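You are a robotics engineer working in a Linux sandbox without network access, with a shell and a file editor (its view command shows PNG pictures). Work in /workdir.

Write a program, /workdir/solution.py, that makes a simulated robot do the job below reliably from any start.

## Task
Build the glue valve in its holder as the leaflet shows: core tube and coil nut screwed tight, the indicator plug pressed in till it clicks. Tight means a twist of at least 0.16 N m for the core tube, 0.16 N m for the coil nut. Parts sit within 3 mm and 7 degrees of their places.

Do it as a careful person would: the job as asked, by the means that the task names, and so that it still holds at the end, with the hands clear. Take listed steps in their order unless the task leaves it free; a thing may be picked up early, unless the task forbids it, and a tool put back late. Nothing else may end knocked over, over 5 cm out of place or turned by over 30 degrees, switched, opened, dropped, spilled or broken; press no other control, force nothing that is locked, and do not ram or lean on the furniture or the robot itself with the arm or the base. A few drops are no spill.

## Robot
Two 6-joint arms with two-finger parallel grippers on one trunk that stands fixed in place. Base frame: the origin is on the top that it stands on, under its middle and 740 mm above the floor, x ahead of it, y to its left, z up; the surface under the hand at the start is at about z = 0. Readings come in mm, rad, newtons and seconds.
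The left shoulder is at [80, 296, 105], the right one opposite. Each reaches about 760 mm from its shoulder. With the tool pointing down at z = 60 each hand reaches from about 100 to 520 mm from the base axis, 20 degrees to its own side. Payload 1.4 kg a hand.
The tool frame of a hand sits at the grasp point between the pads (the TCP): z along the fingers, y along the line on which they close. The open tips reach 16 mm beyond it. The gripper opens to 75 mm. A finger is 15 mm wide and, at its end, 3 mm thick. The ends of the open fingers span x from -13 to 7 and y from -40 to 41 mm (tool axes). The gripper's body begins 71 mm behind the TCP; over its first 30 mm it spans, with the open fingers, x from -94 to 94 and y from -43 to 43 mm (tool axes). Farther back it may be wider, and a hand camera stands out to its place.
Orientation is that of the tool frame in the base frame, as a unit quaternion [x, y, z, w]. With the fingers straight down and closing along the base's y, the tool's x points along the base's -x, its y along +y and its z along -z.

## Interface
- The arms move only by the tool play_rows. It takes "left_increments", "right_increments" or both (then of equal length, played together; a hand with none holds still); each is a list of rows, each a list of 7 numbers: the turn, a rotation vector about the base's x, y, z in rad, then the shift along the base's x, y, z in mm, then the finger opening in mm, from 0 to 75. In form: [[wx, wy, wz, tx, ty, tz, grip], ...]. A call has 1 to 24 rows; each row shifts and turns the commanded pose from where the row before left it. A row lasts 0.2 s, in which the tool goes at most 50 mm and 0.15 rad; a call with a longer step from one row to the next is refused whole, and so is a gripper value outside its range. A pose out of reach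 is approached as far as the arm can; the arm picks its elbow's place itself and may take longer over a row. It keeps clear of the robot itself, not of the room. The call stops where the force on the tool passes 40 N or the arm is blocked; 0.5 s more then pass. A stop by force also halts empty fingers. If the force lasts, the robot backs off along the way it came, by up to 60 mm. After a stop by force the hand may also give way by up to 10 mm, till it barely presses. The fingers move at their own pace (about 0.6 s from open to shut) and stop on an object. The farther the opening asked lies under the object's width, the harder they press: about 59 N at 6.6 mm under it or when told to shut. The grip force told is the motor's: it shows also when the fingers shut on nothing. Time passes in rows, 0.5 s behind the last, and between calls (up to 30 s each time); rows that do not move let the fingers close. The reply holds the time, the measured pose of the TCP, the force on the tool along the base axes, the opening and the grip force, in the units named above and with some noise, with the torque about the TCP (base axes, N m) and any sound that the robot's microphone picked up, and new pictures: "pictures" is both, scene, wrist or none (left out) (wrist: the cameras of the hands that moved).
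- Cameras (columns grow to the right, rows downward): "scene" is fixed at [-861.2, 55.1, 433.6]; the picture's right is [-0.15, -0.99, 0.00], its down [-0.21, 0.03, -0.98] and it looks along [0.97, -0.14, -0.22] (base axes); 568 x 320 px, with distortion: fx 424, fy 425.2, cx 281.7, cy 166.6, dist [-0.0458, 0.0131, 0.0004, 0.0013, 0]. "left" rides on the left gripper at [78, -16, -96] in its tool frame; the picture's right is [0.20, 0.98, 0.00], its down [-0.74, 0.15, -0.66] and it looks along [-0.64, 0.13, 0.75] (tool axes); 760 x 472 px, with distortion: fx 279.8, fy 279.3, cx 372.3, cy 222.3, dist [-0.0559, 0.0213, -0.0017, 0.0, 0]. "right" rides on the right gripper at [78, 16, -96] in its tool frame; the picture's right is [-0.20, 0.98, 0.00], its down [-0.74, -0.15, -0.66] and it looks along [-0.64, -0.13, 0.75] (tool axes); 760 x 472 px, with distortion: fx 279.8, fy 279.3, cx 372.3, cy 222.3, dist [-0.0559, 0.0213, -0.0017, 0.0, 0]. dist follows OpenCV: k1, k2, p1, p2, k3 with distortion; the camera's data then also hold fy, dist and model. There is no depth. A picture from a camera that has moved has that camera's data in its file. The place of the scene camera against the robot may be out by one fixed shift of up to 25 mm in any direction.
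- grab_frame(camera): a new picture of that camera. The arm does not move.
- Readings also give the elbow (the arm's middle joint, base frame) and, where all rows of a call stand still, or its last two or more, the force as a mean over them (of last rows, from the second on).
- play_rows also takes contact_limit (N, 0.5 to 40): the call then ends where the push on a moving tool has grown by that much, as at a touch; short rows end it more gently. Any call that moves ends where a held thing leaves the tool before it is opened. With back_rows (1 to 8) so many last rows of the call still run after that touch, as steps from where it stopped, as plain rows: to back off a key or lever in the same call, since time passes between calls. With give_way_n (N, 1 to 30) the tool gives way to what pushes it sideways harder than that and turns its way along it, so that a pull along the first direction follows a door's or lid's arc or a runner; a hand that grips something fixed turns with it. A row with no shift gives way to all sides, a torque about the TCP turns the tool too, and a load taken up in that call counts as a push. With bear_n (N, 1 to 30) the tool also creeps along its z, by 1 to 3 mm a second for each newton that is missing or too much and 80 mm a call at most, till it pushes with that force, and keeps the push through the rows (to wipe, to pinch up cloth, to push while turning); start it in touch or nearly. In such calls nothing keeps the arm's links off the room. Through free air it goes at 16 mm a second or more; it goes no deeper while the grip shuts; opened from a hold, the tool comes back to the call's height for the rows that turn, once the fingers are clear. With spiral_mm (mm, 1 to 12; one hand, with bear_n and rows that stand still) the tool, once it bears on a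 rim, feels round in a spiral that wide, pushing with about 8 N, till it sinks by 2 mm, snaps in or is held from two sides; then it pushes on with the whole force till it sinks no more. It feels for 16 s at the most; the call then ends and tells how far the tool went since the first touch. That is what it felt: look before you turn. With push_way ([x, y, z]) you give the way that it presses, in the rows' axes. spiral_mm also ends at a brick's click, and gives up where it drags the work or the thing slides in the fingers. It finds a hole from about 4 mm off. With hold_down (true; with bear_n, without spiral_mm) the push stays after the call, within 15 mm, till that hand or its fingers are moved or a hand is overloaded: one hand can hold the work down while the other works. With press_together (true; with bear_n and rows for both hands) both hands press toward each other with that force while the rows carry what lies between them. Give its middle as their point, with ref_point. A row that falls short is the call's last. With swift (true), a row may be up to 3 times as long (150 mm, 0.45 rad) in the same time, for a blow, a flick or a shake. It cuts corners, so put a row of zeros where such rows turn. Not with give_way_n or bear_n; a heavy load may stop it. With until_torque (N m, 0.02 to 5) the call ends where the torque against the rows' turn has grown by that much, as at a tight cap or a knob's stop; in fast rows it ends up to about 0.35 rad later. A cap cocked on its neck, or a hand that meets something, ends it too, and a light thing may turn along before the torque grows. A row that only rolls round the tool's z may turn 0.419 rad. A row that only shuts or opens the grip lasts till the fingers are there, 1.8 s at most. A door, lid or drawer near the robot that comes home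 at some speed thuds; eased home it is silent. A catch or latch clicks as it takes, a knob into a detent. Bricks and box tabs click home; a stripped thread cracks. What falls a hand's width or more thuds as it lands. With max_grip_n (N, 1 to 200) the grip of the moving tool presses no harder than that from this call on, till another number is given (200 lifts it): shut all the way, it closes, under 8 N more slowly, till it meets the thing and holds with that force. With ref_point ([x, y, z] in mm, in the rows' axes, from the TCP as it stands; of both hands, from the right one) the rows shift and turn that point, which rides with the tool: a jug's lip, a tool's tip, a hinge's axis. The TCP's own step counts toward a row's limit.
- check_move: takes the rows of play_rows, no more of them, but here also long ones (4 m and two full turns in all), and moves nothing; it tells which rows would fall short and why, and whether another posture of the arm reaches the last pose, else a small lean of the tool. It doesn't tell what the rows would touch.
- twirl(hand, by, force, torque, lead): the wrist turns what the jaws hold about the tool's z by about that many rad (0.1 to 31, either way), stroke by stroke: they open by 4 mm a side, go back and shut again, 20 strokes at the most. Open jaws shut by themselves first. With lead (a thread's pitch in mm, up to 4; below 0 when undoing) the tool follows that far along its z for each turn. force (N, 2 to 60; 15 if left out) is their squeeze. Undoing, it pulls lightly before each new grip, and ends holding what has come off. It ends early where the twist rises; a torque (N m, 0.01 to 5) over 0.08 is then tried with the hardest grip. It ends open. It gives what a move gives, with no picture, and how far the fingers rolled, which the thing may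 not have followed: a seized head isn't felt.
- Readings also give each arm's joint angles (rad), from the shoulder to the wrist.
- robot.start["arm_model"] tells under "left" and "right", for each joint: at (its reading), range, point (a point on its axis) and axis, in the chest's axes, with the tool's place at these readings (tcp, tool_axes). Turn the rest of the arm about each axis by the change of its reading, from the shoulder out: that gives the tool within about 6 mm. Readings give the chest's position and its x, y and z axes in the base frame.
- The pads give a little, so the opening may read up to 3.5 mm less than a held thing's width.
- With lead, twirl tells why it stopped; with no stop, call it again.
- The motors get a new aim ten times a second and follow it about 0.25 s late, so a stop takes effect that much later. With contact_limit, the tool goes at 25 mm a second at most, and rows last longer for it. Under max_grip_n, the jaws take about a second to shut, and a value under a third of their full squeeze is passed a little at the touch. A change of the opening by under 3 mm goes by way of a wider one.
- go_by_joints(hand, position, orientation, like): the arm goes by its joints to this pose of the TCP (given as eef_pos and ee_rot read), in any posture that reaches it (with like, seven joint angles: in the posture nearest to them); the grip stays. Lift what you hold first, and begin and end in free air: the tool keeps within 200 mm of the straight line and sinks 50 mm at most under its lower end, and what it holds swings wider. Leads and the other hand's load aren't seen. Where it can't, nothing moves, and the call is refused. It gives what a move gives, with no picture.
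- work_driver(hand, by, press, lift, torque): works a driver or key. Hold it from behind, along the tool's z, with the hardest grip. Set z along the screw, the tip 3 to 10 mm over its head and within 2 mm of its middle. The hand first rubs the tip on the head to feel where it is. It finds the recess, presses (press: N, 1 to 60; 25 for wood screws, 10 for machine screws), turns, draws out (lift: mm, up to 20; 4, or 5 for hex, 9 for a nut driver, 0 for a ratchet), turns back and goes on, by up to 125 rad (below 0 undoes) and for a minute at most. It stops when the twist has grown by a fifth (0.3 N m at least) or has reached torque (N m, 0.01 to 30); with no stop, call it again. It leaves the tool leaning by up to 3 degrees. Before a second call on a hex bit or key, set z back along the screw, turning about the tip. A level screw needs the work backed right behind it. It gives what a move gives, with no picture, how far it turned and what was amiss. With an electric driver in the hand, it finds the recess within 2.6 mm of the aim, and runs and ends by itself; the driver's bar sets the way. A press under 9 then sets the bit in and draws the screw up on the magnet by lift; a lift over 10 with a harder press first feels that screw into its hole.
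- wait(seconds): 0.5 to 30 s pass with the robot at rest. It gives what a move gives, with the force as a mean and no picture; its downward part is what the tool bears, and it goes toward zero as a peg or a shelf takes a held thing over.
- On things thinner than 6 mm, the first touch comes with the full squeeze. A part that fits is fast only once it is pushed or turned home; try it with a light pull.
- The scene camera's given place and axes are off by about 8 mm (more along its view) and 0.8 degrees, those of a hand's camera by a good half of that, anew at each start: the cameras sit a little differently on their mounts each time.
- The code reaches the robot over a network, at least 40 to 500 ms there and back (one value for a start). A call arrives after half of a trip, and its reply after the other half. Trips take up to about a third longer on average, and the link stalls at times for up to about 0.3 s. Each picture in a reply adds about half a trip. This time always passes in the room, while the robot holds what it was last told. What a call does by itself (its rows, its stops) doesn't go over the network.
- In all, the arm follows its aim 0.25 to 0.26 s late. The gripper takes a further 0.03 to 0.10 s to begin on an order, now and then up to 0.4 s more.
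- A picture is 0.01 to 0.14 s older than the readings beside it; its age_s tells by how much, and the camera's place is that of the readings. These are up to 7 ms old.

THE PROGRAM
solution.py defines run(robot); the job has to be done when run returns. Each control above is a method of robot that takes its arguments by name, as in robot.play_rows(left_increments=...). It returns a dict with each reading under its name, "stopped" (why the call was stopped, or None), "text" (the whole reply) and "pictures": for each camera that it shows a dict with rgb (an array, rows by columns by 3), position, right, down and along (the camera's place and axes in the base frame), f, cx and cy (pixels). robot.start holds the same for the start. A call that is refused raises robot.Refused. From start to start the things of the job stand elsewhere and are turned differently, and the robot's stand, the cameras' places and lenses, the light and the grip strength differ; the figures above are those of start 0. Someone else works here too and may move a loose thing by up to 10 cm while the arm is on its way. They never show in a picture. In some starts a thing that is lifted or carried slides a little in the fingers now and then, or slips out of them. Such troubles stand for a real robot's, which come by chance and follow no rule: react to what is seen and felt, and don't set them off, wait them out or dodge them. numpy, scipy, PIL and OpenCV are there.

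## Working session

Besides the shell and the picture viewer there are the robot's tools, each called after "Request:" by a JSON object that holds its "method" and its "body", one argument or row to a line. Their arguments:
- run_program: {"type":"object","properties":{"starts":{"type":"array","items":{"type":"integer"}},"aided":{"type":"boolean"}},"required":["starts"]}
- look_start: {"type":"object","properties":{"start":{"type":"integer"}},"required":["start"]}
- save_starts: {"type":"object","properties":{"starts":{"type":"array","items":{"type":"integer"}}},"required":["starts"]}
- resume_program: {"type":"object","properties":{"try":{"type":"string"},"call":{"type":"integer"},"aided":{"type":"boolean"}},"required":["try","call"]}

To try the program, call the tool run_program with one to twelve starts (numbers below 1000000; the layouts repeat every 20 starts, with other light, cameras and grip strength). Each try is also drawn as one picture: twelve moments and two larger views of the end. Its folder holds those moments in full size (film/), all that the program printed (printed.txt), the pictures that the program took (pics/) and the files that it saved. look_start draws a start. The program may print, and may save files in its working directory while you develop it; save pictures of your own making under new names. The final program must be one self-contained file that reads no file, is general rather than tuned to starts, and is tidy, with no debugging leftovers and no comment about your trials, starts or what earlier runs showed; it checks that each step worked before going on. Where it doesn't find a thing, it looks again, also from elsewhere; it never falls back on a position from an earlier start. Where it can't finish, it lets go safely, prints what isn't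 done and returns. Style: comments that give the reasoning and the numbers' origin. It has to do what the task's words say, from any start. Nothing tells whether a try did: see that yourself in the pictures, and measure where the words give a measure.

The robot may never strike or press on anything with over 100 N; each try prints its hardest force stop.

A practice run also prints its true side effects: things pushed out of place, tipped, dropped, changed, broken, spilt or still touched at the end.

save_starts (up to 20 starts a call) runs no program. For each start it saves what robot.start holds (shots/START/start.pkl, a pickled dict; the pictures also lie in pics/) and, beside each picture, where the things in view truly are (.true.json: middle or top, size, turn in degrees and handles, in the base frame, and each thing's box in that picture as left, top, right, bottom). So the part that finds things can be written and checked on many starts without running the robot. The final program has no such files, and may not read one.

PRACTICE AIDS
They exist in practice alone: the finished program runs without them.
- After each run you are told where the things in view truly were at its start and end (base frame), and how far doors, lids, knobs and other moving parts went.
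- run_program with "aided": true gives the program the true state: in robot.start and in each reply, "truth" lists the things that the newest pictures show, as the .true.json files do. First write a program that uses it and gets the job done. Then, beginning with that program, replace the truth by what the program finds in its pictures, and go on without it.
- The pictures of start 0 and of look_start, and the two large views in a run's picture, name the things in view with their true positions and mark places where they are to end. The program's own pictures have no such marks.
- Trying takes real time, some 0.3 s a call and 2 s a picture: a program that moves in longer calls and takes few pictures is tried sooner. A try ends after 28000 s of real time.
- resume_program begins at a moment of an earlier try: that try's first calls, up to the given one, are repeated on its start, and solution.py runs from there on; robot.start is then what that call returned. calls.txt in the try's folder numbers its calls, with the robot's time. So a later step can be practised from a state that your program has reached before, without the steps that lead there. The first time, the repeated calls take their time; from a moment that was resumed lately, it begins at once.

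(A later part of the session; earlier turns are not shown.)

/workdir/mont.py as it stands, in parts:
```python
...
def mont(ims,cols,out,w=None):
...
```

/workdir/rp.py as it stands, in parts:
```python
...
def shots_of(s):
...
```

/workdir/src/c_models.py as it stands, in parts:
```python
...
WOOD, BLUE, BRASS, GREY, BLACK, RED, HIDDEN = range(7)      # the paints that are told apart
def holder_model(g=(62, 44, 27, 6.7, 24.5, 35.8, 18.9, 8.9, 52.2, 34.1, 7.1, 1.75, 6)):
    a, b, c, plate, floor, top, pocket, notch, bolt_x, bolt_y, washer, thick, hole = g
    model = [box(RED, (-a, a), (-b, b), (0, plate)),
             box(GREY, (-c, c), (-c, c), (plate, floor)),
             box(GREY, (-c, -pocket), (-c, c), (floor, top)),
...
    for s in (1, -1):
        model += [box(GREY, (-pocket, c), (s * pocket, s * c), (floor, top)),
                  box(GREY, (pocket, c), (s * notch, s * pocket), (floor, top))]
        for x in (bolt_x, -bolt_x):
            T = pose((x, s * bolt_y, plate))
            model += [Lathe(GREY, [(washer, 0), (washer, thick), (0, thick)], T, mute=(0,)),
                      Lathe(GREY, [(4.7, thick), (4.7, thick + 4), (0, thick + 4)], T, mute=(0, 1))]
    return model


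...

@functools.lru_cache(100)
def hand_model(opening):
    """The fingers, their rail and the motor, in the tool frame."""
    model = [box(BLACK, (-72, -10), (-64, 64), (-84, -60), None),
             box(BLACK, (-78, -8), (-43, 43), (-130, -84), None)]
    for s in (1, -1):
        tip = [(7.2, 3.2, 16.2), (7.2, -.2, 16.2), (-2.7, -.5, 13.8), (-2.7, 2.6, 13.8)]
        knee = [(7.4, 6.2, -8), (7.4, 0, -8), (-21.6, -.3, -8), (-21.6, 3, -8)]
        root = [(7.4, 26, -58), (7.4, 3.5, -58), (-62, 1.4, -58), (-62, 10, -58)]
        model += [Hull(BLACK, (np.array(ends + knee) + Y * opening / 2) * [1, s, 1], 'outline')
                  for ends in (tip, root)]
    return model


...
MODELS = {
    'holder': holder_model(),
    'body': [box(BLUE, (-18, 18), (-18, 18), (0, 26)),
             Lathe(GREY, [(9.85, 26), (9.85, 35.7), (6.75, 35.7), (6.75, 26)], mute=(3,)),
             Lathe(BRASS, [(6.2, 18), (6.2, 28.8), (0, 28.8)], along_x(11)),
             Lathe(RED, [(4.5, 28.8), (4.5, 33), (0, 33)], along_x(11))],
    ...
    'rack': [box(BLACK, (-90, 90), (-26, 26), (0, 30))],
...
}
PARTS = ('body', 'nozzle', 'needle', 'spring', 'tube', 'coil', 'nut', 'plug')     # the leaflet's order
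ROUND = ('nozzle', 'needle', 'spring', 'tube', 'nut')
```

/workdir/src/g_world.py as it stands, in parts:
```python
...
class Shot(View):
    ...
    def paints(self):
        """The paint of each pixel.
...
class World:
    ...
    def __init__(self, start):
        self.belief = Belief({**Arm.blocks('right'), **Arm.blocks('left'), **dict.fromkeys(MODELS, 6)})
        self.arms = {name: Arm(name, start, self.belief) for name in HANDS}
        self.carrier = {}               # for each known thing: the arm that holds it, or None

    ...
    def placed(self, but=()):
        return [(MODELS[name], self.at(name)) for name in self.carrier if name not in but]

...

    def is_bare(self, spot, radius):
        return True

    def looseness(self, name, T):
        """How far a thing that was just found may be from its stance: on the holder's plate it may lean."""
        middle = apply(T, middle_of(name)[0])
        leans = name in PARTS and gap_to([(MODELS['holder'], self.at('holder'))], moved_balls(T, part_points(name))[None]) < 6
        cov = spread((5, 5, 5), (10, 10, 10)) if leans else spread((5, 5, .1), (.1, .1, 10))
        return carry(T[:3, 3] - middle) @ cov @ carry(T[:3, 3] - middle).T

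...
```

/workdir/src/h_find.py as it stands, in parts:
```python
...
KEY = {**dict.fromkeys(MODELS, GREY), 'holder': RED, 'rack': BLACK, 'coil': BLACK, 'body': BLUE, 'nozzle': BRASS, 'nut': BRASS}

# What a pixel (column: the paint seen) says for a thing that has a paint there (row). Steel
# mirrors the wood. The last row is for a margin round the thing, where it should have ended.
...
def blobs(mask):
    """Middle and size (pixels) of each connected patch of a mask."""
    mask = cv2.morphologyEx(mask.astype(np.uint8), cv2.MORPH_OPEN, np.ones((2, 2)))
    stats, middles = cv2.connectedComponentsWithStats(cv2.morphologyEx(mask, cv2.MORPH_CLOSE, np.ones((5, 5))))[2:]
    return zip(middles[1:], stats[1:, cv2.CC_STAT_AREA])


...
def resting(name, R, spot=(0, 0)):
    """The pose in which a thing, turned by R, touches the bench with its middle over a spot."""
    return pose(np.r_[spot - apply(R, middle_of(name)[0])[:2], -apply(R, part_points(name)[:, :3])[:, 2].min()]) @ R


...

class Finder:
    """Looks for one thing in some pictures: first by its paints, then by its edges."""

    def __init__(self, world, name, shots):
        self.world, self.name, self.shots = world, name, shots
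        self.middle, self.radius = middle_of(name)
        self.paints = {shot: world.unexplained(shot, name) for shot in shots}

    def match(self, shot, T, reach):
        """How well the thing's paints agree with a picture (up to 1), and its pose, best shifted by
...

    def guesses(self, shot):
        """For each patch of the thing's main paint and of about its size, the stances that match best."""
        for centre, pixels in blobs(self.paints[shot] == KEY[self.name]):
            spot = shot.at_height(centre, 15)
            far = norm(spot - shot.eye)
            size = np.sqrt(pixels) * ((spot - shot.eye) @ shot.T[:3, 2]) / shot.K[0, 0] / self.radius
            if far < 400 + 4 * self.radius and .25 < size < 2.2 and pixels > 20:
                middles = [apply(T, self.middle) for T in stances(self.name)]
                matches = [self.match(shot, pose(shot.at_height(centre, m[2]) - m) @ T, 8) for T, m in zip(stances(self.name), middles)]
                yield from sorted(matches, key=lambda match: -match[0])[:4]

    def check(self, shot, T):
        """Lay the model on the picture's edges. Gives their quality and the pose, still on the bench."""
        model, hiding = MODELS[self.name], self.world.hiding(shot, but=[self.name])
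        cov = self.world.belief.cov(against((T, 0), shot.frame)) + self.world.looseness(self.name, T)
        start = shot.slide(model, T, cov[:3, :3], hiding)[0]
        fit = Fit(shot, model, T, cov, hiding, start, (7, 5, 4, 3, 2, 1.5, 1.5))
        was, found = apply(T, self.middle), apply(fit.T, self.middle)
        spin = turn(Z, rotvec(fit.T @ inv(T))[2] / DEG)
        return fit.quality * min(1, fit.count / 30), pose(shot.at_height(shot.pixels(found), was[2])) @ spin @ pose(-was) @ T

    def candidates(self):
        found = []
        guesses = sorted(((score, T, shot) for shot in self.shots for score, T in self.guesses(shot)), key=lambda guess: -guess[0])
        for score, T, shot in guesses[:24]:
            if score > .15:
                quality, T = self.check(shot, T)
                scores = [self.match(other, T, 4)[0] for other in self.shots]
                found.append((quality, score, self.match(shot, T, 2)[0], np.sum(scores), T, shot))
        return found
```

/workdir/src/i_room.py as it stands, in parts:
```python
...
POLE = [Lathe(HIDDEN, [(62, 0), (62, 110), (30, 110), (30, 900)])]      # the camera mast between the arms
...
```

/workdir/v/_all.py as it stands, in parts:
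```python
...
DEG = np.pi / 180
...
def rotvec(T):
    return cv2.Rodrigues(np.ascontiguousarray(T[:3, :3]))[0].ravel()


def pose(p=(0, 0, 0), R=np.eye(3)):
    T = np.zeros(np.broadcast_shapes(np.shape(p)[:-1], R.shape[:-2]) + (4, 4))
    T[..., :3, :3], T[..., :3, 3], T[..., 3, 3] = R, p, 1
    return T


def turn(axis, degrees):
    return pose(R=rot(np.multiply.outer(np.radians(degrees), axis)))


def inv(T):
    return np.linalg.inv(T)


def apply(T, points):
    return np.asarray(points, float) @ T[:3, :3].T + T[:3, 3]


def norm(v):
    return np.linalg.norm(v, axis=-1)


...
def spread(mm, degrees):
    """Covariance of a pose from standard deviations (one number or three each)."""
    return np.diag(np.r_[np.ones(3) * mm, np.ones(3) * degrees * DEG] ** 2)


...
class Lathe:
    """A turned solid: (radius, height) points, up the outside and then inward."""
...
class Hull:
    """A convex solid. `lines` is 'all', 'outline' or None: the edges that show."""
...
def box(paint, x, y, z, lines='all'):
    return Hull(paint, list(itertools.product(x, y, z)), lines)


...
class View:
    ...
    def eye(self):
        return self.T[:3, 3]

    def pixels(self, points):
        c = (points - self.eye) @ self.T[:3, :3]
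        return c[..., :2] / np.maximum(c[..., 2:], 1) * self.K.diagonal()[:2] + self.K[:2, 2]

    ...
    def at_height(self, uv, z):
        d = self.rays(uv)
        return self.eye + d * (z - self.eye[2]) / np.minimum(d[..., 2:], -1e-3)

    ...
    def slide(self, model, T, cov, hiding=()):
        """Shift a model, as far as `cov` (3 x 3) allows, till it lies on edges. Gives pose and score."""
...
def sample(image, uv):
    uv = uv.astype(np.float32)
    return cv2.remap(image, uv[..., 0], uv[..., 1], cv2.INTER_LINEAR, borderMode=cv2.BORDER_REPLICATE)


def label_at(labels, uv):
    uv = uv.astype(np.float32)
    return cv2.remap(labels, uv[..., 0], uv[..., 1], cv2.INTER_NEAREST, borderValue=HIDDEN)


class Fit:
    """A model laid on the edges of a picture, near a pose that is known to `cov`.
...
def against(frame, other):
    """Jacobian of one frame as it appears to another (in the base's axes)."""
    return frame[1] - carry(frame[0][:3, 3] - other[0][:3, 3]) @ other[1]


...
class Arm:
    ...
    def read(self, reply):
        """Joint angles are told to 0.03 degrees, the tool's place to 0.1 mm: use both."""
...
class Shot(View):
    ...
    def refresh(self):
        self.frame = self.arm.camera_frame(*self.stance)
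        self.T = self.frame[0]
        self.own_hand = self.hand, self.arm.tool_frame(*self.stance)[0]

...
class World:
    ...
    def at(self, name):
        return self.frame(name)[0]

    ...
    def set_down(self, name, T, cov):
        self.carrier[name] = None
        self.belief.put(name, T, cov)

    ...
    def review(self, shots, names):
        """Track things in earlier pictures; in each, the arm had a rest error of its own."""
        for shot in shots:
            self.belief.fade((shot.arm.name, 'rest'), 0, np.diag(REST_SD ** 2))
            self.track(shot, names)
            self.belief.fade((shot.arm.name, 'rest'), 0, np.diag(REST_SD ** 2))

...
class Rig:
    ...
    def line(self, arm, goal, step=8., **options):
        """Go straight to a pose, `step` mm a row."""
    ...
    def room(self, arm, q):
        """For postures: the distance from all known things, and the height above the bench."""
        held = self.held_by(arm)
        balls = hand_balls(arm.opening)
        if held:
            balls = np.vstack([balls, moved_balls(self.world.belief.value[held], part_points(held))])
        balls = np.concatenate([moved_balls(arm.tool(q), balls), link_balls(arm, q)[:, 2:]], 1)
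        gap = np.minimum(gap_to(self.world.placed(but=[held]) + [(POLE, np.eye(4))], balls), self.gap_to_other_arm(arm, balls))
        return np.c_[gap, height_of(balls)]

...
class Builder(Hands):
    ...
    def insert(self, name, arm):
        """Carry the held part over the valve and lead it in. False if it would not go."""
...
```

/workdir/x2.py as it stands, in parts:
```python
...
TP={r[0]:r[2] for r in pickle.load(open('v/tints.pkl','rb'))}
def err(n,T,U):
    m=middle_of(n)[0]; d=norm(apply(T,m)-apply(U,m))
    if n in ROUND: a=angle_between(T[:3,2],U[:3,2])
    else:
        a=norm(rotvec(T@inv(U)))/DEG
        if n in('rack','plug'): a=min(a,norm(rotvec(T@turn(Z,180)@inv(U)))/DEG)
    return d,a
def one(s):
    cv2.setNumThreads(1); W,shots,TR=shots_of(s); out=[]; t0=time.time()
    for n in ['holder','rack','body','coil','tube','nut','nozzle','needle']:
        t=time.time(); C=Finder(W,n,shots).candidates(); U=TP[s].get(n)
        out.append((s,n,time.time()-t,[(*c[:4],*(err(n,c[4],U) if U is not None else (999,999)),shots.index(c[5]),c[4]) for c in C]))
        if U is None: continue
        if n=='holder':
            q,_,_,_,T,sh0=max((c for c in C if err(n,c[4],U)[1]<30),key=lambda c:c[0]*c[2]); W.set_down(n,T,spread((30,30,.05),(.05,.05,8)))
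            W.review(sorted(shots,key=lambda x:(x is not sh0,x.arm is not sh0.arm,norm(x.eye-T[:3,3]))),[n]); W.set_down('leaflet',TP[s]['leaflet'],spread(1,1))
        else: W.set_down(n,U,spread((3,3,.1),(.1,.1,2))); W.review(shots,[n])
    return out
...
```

View /workdir/v/a.png

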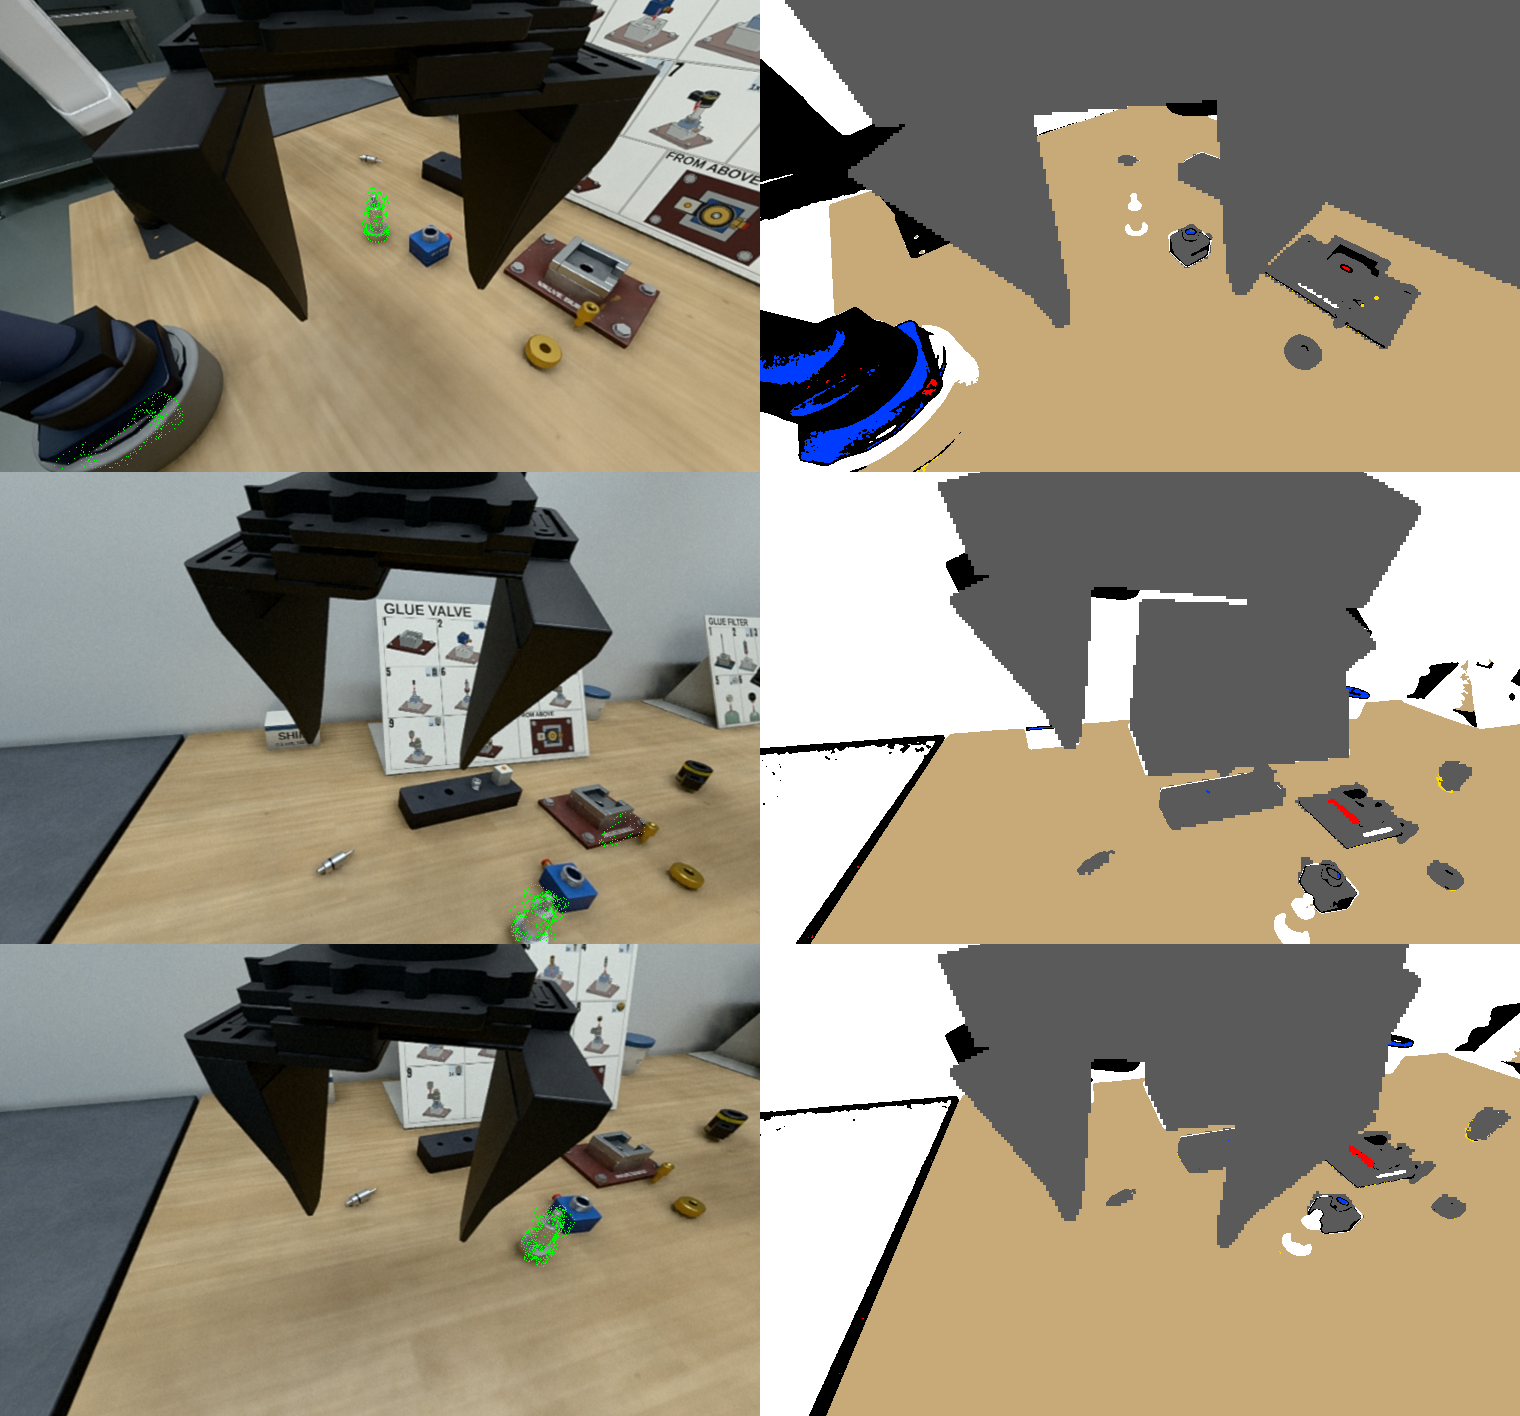

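```bash
cd /workdir && cat > x4.py <<'E'
from x2 import *
s=int(sys.argv[1]); W,shots,TR=shots_of(s)
for n,U in TP[s].items(): W.set_down(n,U,spread((3,3,.1),(.1,.1,2)))
W.review(shots,None); ims=[]
# plan view near the robot and of the holder plate
for k in (2,3,8,9):
    sh=shots[k]; sh.refresh(); g=np.mgrid[250:-100:-1,400:-400:-1].transpose(1,2,0); P=np.dstack([g,0*g[...,0]]).astype(float)
    im=sample(sh.rgb[:,:,::-1].copy(),sh.pixels(P).clip(-5,2000))
    for x in range(-100,250,50): cv2.line(im,(0,250-x),(8,250-x),(0,255,0))
    for c,r in(((0,0),62),((0,0),90),((80,296),45),((80,-296),45)): cv2.circle(im,(400-c[1],250-c[0]),r,(0,255,0))
    ims.append(im)
for k in (4,1):
    sh=shots[k]; g=np.mgrid[50:-50:-.3,-100:100:.25].transpose(1,2,0)[...,::-1]; P=apply(W.at('holder'),np.dstack([g,6.7+0*g[...,0]]))
    ims.append(sample(sh.rgb[:,:,::-1].copy(),sh.pixels(P)))
mont(ims,2,'v/a.png'); print(W.arms['left'].links.base)
E
python3 x4.py 1
```

```text
[ 59.9 299.8  64.2]
```

View /workdir/v/a.png

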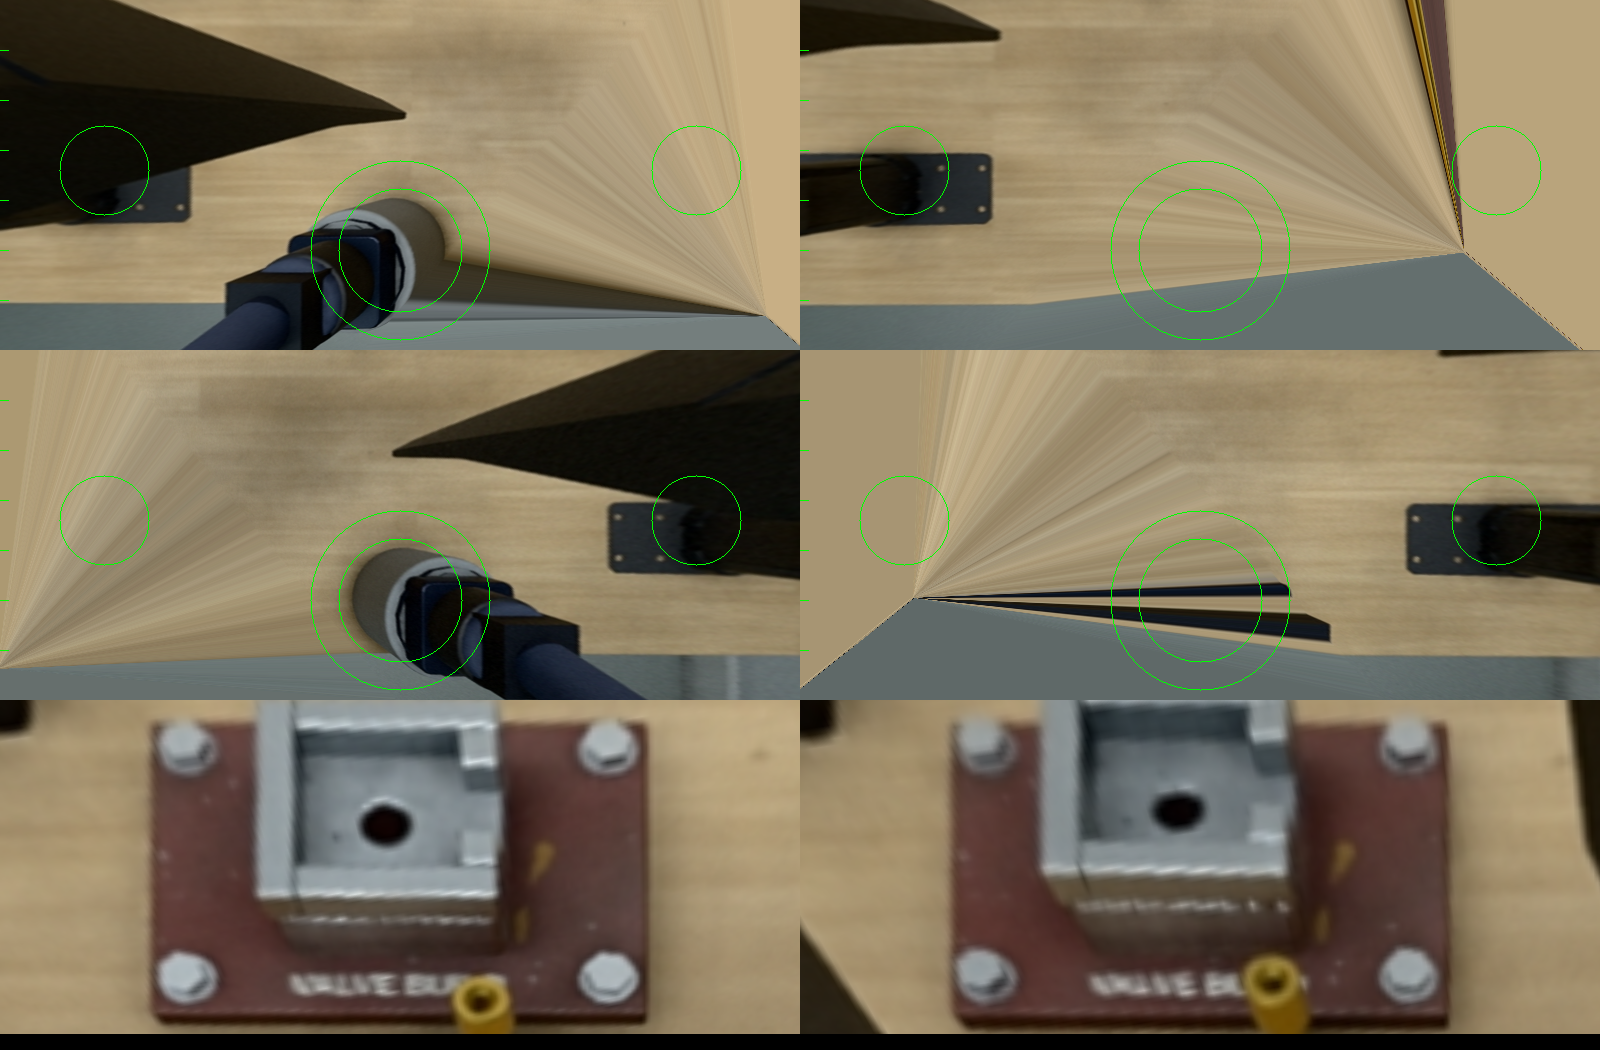

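```bash
cd /workdir && python3 - <<'E'
s=open('src/c_models.py').read()
s=s.replace("""             Lathe(GREY, [(hole, floor + .1), (0, floor + .1)])]""","""             box(GREY, (-28, 28), (-39, -33.5), (plate, plate + .1), None),       # the lettering
             Lathe(BLACK, [(hole, floor + .1), (0, floor + .1)])]""")
s=s.replace("""    'leaflet': [Hull(HIDDEN, [(x, y, z) for x in (-210, 210) for y, z in ((-96, 0), (40, 265), (96, 0))])],
}""","""    'leaflet': [Hull(HIDDEN, [(x, y, z) for x in (-216, 216) for y, z in ((-98, 0), (40, 275), (96, 0))]),
                box(HIDDEN, (-2000, 2000), (110, 300), (0, 2000))],         # the wall behind it
}
MOUNTS = [Lathe(HIDDEN, [(58, 0), (58, 110), (34, 130), (34, 900)]),        # the mast and the arms' feet
          *(box(HIDDEN, (22, 102), (y - w, y + w), (0, z)) for y in (-300, 300) for w, z in ((97, 8), (42, 70)))], np.eye(4)""")
open('src/c_models.py','w').write(s)
s=open('src/i_room.py').read()
s=''.join(l for l in s.splitlines(True) if not l.startswith('POLE')); open('src/i_room.py','w').write(s)
for f in('j_motion','k_plan'):
    s=open(f'src/{f}.py').read().replace(" + [(POLE, np.eye(4))]",""); open(f'src/{f}.py','w').write(s)
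s=open('src/g_world.py').read()
s=s.replace("return [(MODELS[name], self.at(name)) for name in self.carrier if name not in but]","return [(MODELS[name], self.at(name)) for name in self.carrier if name not in but] + [MOUNTS]")
s=s.replace('''    def is_bare(self, spot, radius):
        return True
''','''    def wood_at(self, spots):
        """For spots on the bench: 1 where a picture showed bare wood, -1 where pictures showed
        only other things, 0 where none has shown it."""
        points, seen = np.insert(spots.astype(float), 2, 0, -1), np.zeros(spots.shape[:-1])
        for shot in self.shots:
            paint = label_at(shot.paints, shot.pixels(points).clip(-9, 999))
            seen = np.where((paint == HIDDEN) | (seen > 0), seen, np.where(paint == WOOD, 1, -1))
        return seen

    def is_bare(self, spot, radius):
        return (self.wood_at(spot + np.mgrid[-1:1:15j, -1:1:15j].T * radius) > 0).all()
''')
s=s.replace("        self.carrier = {}               #","        self.shots = []                 # the pictures that were taken to look round\n        self.carrier = {}               #")
open('src/g_world.py','w').write(s)
s=open('src/h_find.py').read()
i=s.index('@functools.lru_cache\ndef stances'); j=s.index('class Finder')
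s=s[:i]+'''@functools.lru_cache
def stances(name):
    """The poses in which a thing can come to rest, at turns 20 degrees apart."""
    spins, upright, over = turn(Z, range(0, 360, 20)), np.eye(4), turn(Y, 180)
    if name in ROUND:
        standing = {'needle': [], 'tube': [upright]}.get(name, [upright, over])
        turns = [*standing, *spins @ turn(Y, 99.5 if name == 'tube' else -90)]      # the tube lies on its collar and its shoulder
    else:
        turns = [spin @ R for R in [upright] + [over, turn(Y, -90), turn(X, 90), turn(X, -90)] * (name in PARTS) for spin in spins]
    return [resting(name, R) for R in turns]


'''+s[j:]
i=s.index('    def guesses')
s=s[:i]+'''    def guesses(self, shot):
        """For each patch of the thing's main paint and of about its size, the stances that match best."""
        for centre, pixels in blobs(self.paints[shot] == KEY[self.name]):
            sight = shot.at_height(centre, 15) - shot.eye
            size = np.sqrt(pixels) * (sight @ shot.T[:3, 2]) / shot.K[0, 0] / self.radius
            if norm(sight) < 400 + 4 * self.radius and .25 < size < 2.2 and pixels > 20:
                middles = [apply(T, self.middle) for T in stances(self.name)]
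                matches = [self.match(shot, pose(shot.at_height(centre, m[2]) - m) @ T, 8) for T, m in zip(stances(self.name), middles)]
                yield from sorted(matches, key=lambda match: -match[0] - self.usual(match[1]))[:3]
        if self.name in IN_RACK and 'rack' in self.world.carrier:
            for x in (-66, -22, 22, 66):
                T = self.world.at('rack') @ pose((x, 0, IN_RACK[self.name]))
                yield self.match(shot, T, 3)[0], T

    @staticmethod
    def usual(T):
        """Of stances that look much alike, the upright one is the likelier."""
        return .08 * (T[2, 2] > .9)

    def check(self, shot, T):
        """Lay the model on the picture's edges. Gives their quality and the pose, at the same height."""
        model, hiding = MODELS[self.name], self.world.hiding(shot, but=[self.name])
        cov = self.world.belief.cov(against((T, 0), shot.frame)) + self.world.looseness(self.name, T)
        start = shot.slide(model, T, cov[:3, :3], hiding)[0]
        fit = Fit(shot, model, T, cov, hiding, start, (7, 5, 4, 3, 2, 1.5, 1.5))
        was, found = apply(T, self.middle), apply(fit.T, self.middle)
        spin = turn(Z, rotvec(fit.T @ inv(T))[2] / DEG)
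        return fit.quality * min(1, fit.count / 30), pose(shot.at_height(shot.pixels(found), was[2])) @ spin @ pose(-was) @ T

    def candidates(self):
        guesses = [(T, shot) for shot in self.shots for score, T in self.guesses(shot) if score > .12]
        scores = lambda T: np.array([self.match(shot, T, 5)[0] for shot in self.shots])
        found = []
        for T, shot in sorted(guesses, key=lambda guess: -scores(guess[0]).sum() * (1 + self.usual(guess[0])))[:14]:
            quality, T = self.check(shot, T)
            paint = scores(T)
            edges = [self.check(self.shots[k], T)[0] for k in np.argsort(-paint)[:3]]
            found.append((quality, np.mean(edges), paint.max(), paint.sum(), T, shot))
        return found


def find_leaflet(world):
    """It stands behind the holder, facing the same way: a footprint with wood before and beside it."""
    cell, best = 5, []
    spots = np.mgrid[-450:451:cell, 0:451:cell].T
    shape = np.ones((22, 96), np.float32)           # 110 x 480 mm
    shape[6:, 6:-6] = -.5
    for yaw in range(-12, 13, 2):
        T = world.at('holder') @ turn(Z, yaw)
        wood = world.wood_at(apply(T, np.insert(spots, 2, 0, -1))[..., :2]).astype(np.float32)
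        _, score, _, (u, v) = cv2.minMaxLoc(cv2.matchTemplate(wood, shape, cv2.TM_CCORR))
        best.append((score / abs(shape).sum(), T @ pose((*spots[v, u] + [47.5 * cell, 5.5 * cell + 96], 0))))
    return max(best, key=lambda found: found[0])
'''
s=s.replace("# What a pixel","IN_RACK = {'spring': 24, 'plug': 21}        # the height of the part's foot in one of the rack's four holes\n\n# What a pixel")
open('src/h_find.py','w').write(s)
s=open('x2.py').read()
s=s.replace("['holder','rack','body',","['holder','rack','plug','spring','body',").replace("W.set_down('leaflet',TP[s]['leaflet'],spread(1,1))","W.shots=shots; sc,T=find_leaflet(W); W.set_down('leaflet',T,spread(1,1)); out.append((s,'leaflet',0,[(sc,0,1,0,*err('leaflet',T,TP[s]['leaflet']),0,T)]))")
s=s.replace("key=lambda c:c[0]*c[2]","key=lambda c:c[1]*c[3]")
open('x2.py','w').write(s)
E
export OMP_NUM_THREADS=1 OPENBLAS_NUM_THREADS=1; time python3 x2.py > v/x2.txt; head -44 v/x2.txt
```

```text
0 holder  10.2s 7 [ 0.74  0.71  0.7   4.64 12.32  3.    8.  ] 7 [  0.67   0.62   0.67   4.38  12.33 177.     8.  ]
0 leaflet  0.0s 0 - 1 [ 0.77  0.    1.    0.   19.06  1.5   0.  ]
0 rack     2.6s 14 [0.88 0.82 0.83 4.16 3.3  0.34 1.  ] 0 -
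0 plug    11.4s 7 [0.75 0.74 0.89 5.77 3.76 0.35 3.  ] 7 [  0.49   0.36   0.67   5.03 393.62  62.46   8.  ]
0 spring   3.6s 6 [0.55 0.51 0.88 4.78 6.35 0.29 8.  ] 8 [  0.     0.18   0.91   7.2  378.38 179.99  10.  ]
0 body     3.4s 3 [ 0.59  0.62  0.79  5.27 11.96  2.17  2.  ] 11 [ 0.61  0.74  0.82  5.38 20.1  94.06  4.  ]
0 coil     5.6s 0 - 14 [ 0.66  0.65  0.74  3.3  19.81  1.76  4.  ]
0 tube     4.1s 1 [0.64 0.62 0.69 2.36 3.78 0.06 2.  ] 13 [  0.16   0.25   0.6    3.9  476.96  99.55   8.  ]
0 nut      2.5s 7 [ 0.68  0.69  0.97  5.56 12.82  0.    4.  ] 7 [  0.7    0.69   0.96   5.59  14.78 180.     4.  ]
0 nozzle   2.1s 3 [0.7  0.71 0.98 2.85 2.49 0.03 9.  ] 11 [  0.5    0.37   0.88   1.97   9.34 179.97   2.  ]
0 needle   3.3s 0 - 14 [  0.22   0.28   0.74   5.   552.27   9.91  10.  ]
1 holder  11.5s 7 [ 0.44  0.66  0.67  4.59 12.17  3.21  2.  ] 7 [  0.55   0.62   0.69   4.51  13.38 179.07   2.  ]
1 leaflet  0.0s 1 [ 0.87  0.    1.    0.   10.18  1.11  0.  ] 0 -
1 rack     3.0s 14 [0.72 0.73 0.84 5.58 6.23 0.02 3.  ] 0 -
1 plug    10.1s 7 [0.56 0.66 0.82 4.85 4.23 0.88 0.  ] 7 [ 0.5   0.42  0.82  4.38 41.08  6.5   4.  ]
1 spring   3.3s 0 - 14 [  0.4    0.53   0.68   6.07 223.92  90.     6.  ]
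1 body     3.9s 10 [0.66 0.64 0.76 5.63 1.73 0.21 3.  ] 4 [ 0.64  0.64  0.67  5.12 10.81 90.2   4.  ]
1 coil     6.7s 8 [0.58 0.58 0.82 5.3  1.63 0.15 4.  ] 6 [  0.54   0.57   0.81   5.06   1.37 179.96   1.  ]
1 tube     3.3s 11 [0.64 0.62 0.52 3.27 3.5  0.13 2.  ] 3 [  0.23   0.21   0.85   5.36 680.67  99.43   5.  ]
1 nut      2.6s 3 [0.66 0.66 0.98 6.67 3.33 0.02 1.  ] 11 [  0.56   0.53   0.98   6.66   2.98 179.98   1.  ]
1 nozzle   2.5s 5 [0.77 0.74 0.94 7.58 0.93 0.01 2.  ] 9 [  0.42   0.42   0.9    6.24   7.49 179.99   4.  ]
1 needle   2.7s 8 [ 0.53  0.54  0.57  5.25  1.22  0.36 11.  ] 6 [  0.33   0.44   0.55   4.8    1.45 176.68  10.  ]
2 holder  10.7s 4 [ 0.57  0.56  0.74  4.45 17.97  4.71  6.  ] 10 [  0.53   0.52   0.72   4.33  17.97 175.3    6.  ]
2 leaflet  0.0s 1 [0.77 0.   1.   0.   9.91 0.58 0.  ] 0 -
2 rack     2.7s 14 [0.71 0.53 0.8  6.   8.85 0.37 3.  ] 0 -
2 plug    10.4s 9 [ 0.79  0.75  0.86  6.54  1.05  1.08 11.  ] 5 [ 0.48  0.46  0.87  4.34 31.8   0.39 10.  ]
2 spring   3.1s 0 - 14 [  0.3    0.35   0.87   6.34 341.37  90.     9.  ]
2 body     3.3s 8 [0.56 0.62 0.8  5.3  1.04 0.24 8.  ] 6 [  0.71   0.62   0.71   4.69  17.85 178.23   3.  ]
2 coil     7.8s 14 [0.53 0.51 0.78 4.09 6.5  0.72 9.  ] 0 -
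2 tube     3.0s 4 [0.54 0.52 0.84 2.24 0.91 0.15 7.  ] 10 [  0.23   0.25   0.23   1.57 371.23  99.57   0.  ]
2 nut      3.0s 7 [0.58 0.61 0.98 7.49 4.91 0.01 8.  ] 7 [  0.66   0.65   1.     7.52   5.22 179.99   9.  ]
2 nozzle   2.3s 4 [ 0.61  0.61  0.95  5.76  2.53  0.01 11.  ] 10 [  0.24   0.28   0.78   4.37 952.11  89.99   0.  ]
2 needle   3.6s 9 [0.41 0.46 0.75 5.24 2.67 1.11 3.  ] 5 [  0.31   0.28   0.72   4.96  16.37 177.52   9.  ]
3 holder   9.6s 4 [ 0.61  0.57  0.56  2.34 23.82  2.01 10.  ] 10 [  0.51   0.52   0.51   2.63  27.49 176.23   4.  ]
3 leaflet  0.0s 1 [ 0.69  0.    1.    0.   14.4   0.14  0.  ] 0 -
3 rack     2.7s 14 [0.54 0.65 0.85 6.44 6.87 0.26 2.  ] 0 -
3 plug    10.7s 9 [0.68 0.68 0.91 6.86 7.09 2.47 8.  ] 5 [ 0.53  0.49  0.88  4.64 32.43  5.35 10.  ]
3 spring   3.5s 9 [0.33 0.46 0.95 7.79 3.77 0.19 3.  ] 5 [  0.2    0.19   0.93   7.15 336.48  90.     1.  ]
3 body     4.2s 9 [0.48 0.62 0.82 3.84 3.67 0.57 1.  ] 5 [ 0.58  0.58  0.73  3.17 11.96 91.02  8.  ]
3 coil     8.4s 14 [0.54 0.54 0.75 4.23 2.23 0.16 1.  ] 0 -
3 tube     3.1s 0 - 14 [  0.45   0.48   0.75   4.1  600.88  99.5   11.  ]
3 nut      2.8s 9 [0.57 0.55 0.99 8.75 4.58 0.01 3.  ] 5 [  0.56   0.57   0.99   8.69   4.93 179.99   3.  ]
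3 nozzle   2.1s 5 [ 0.6   0.63  0.97  5.79  3.26  0.01 11.  ] 9 [ 0.6   0.55  0.9   2.56 17.21 89.99 10.  ]
3 needle   3.0s 5 [0.42 0.38 0.71 2.79 1.21 0.15 7.  ] 9 [  0.32   0.34   0.67   2.68   3.43 177.38   7.  ]
real	8m38.924s
user	15m52.688s
sys	0m4.600s
```

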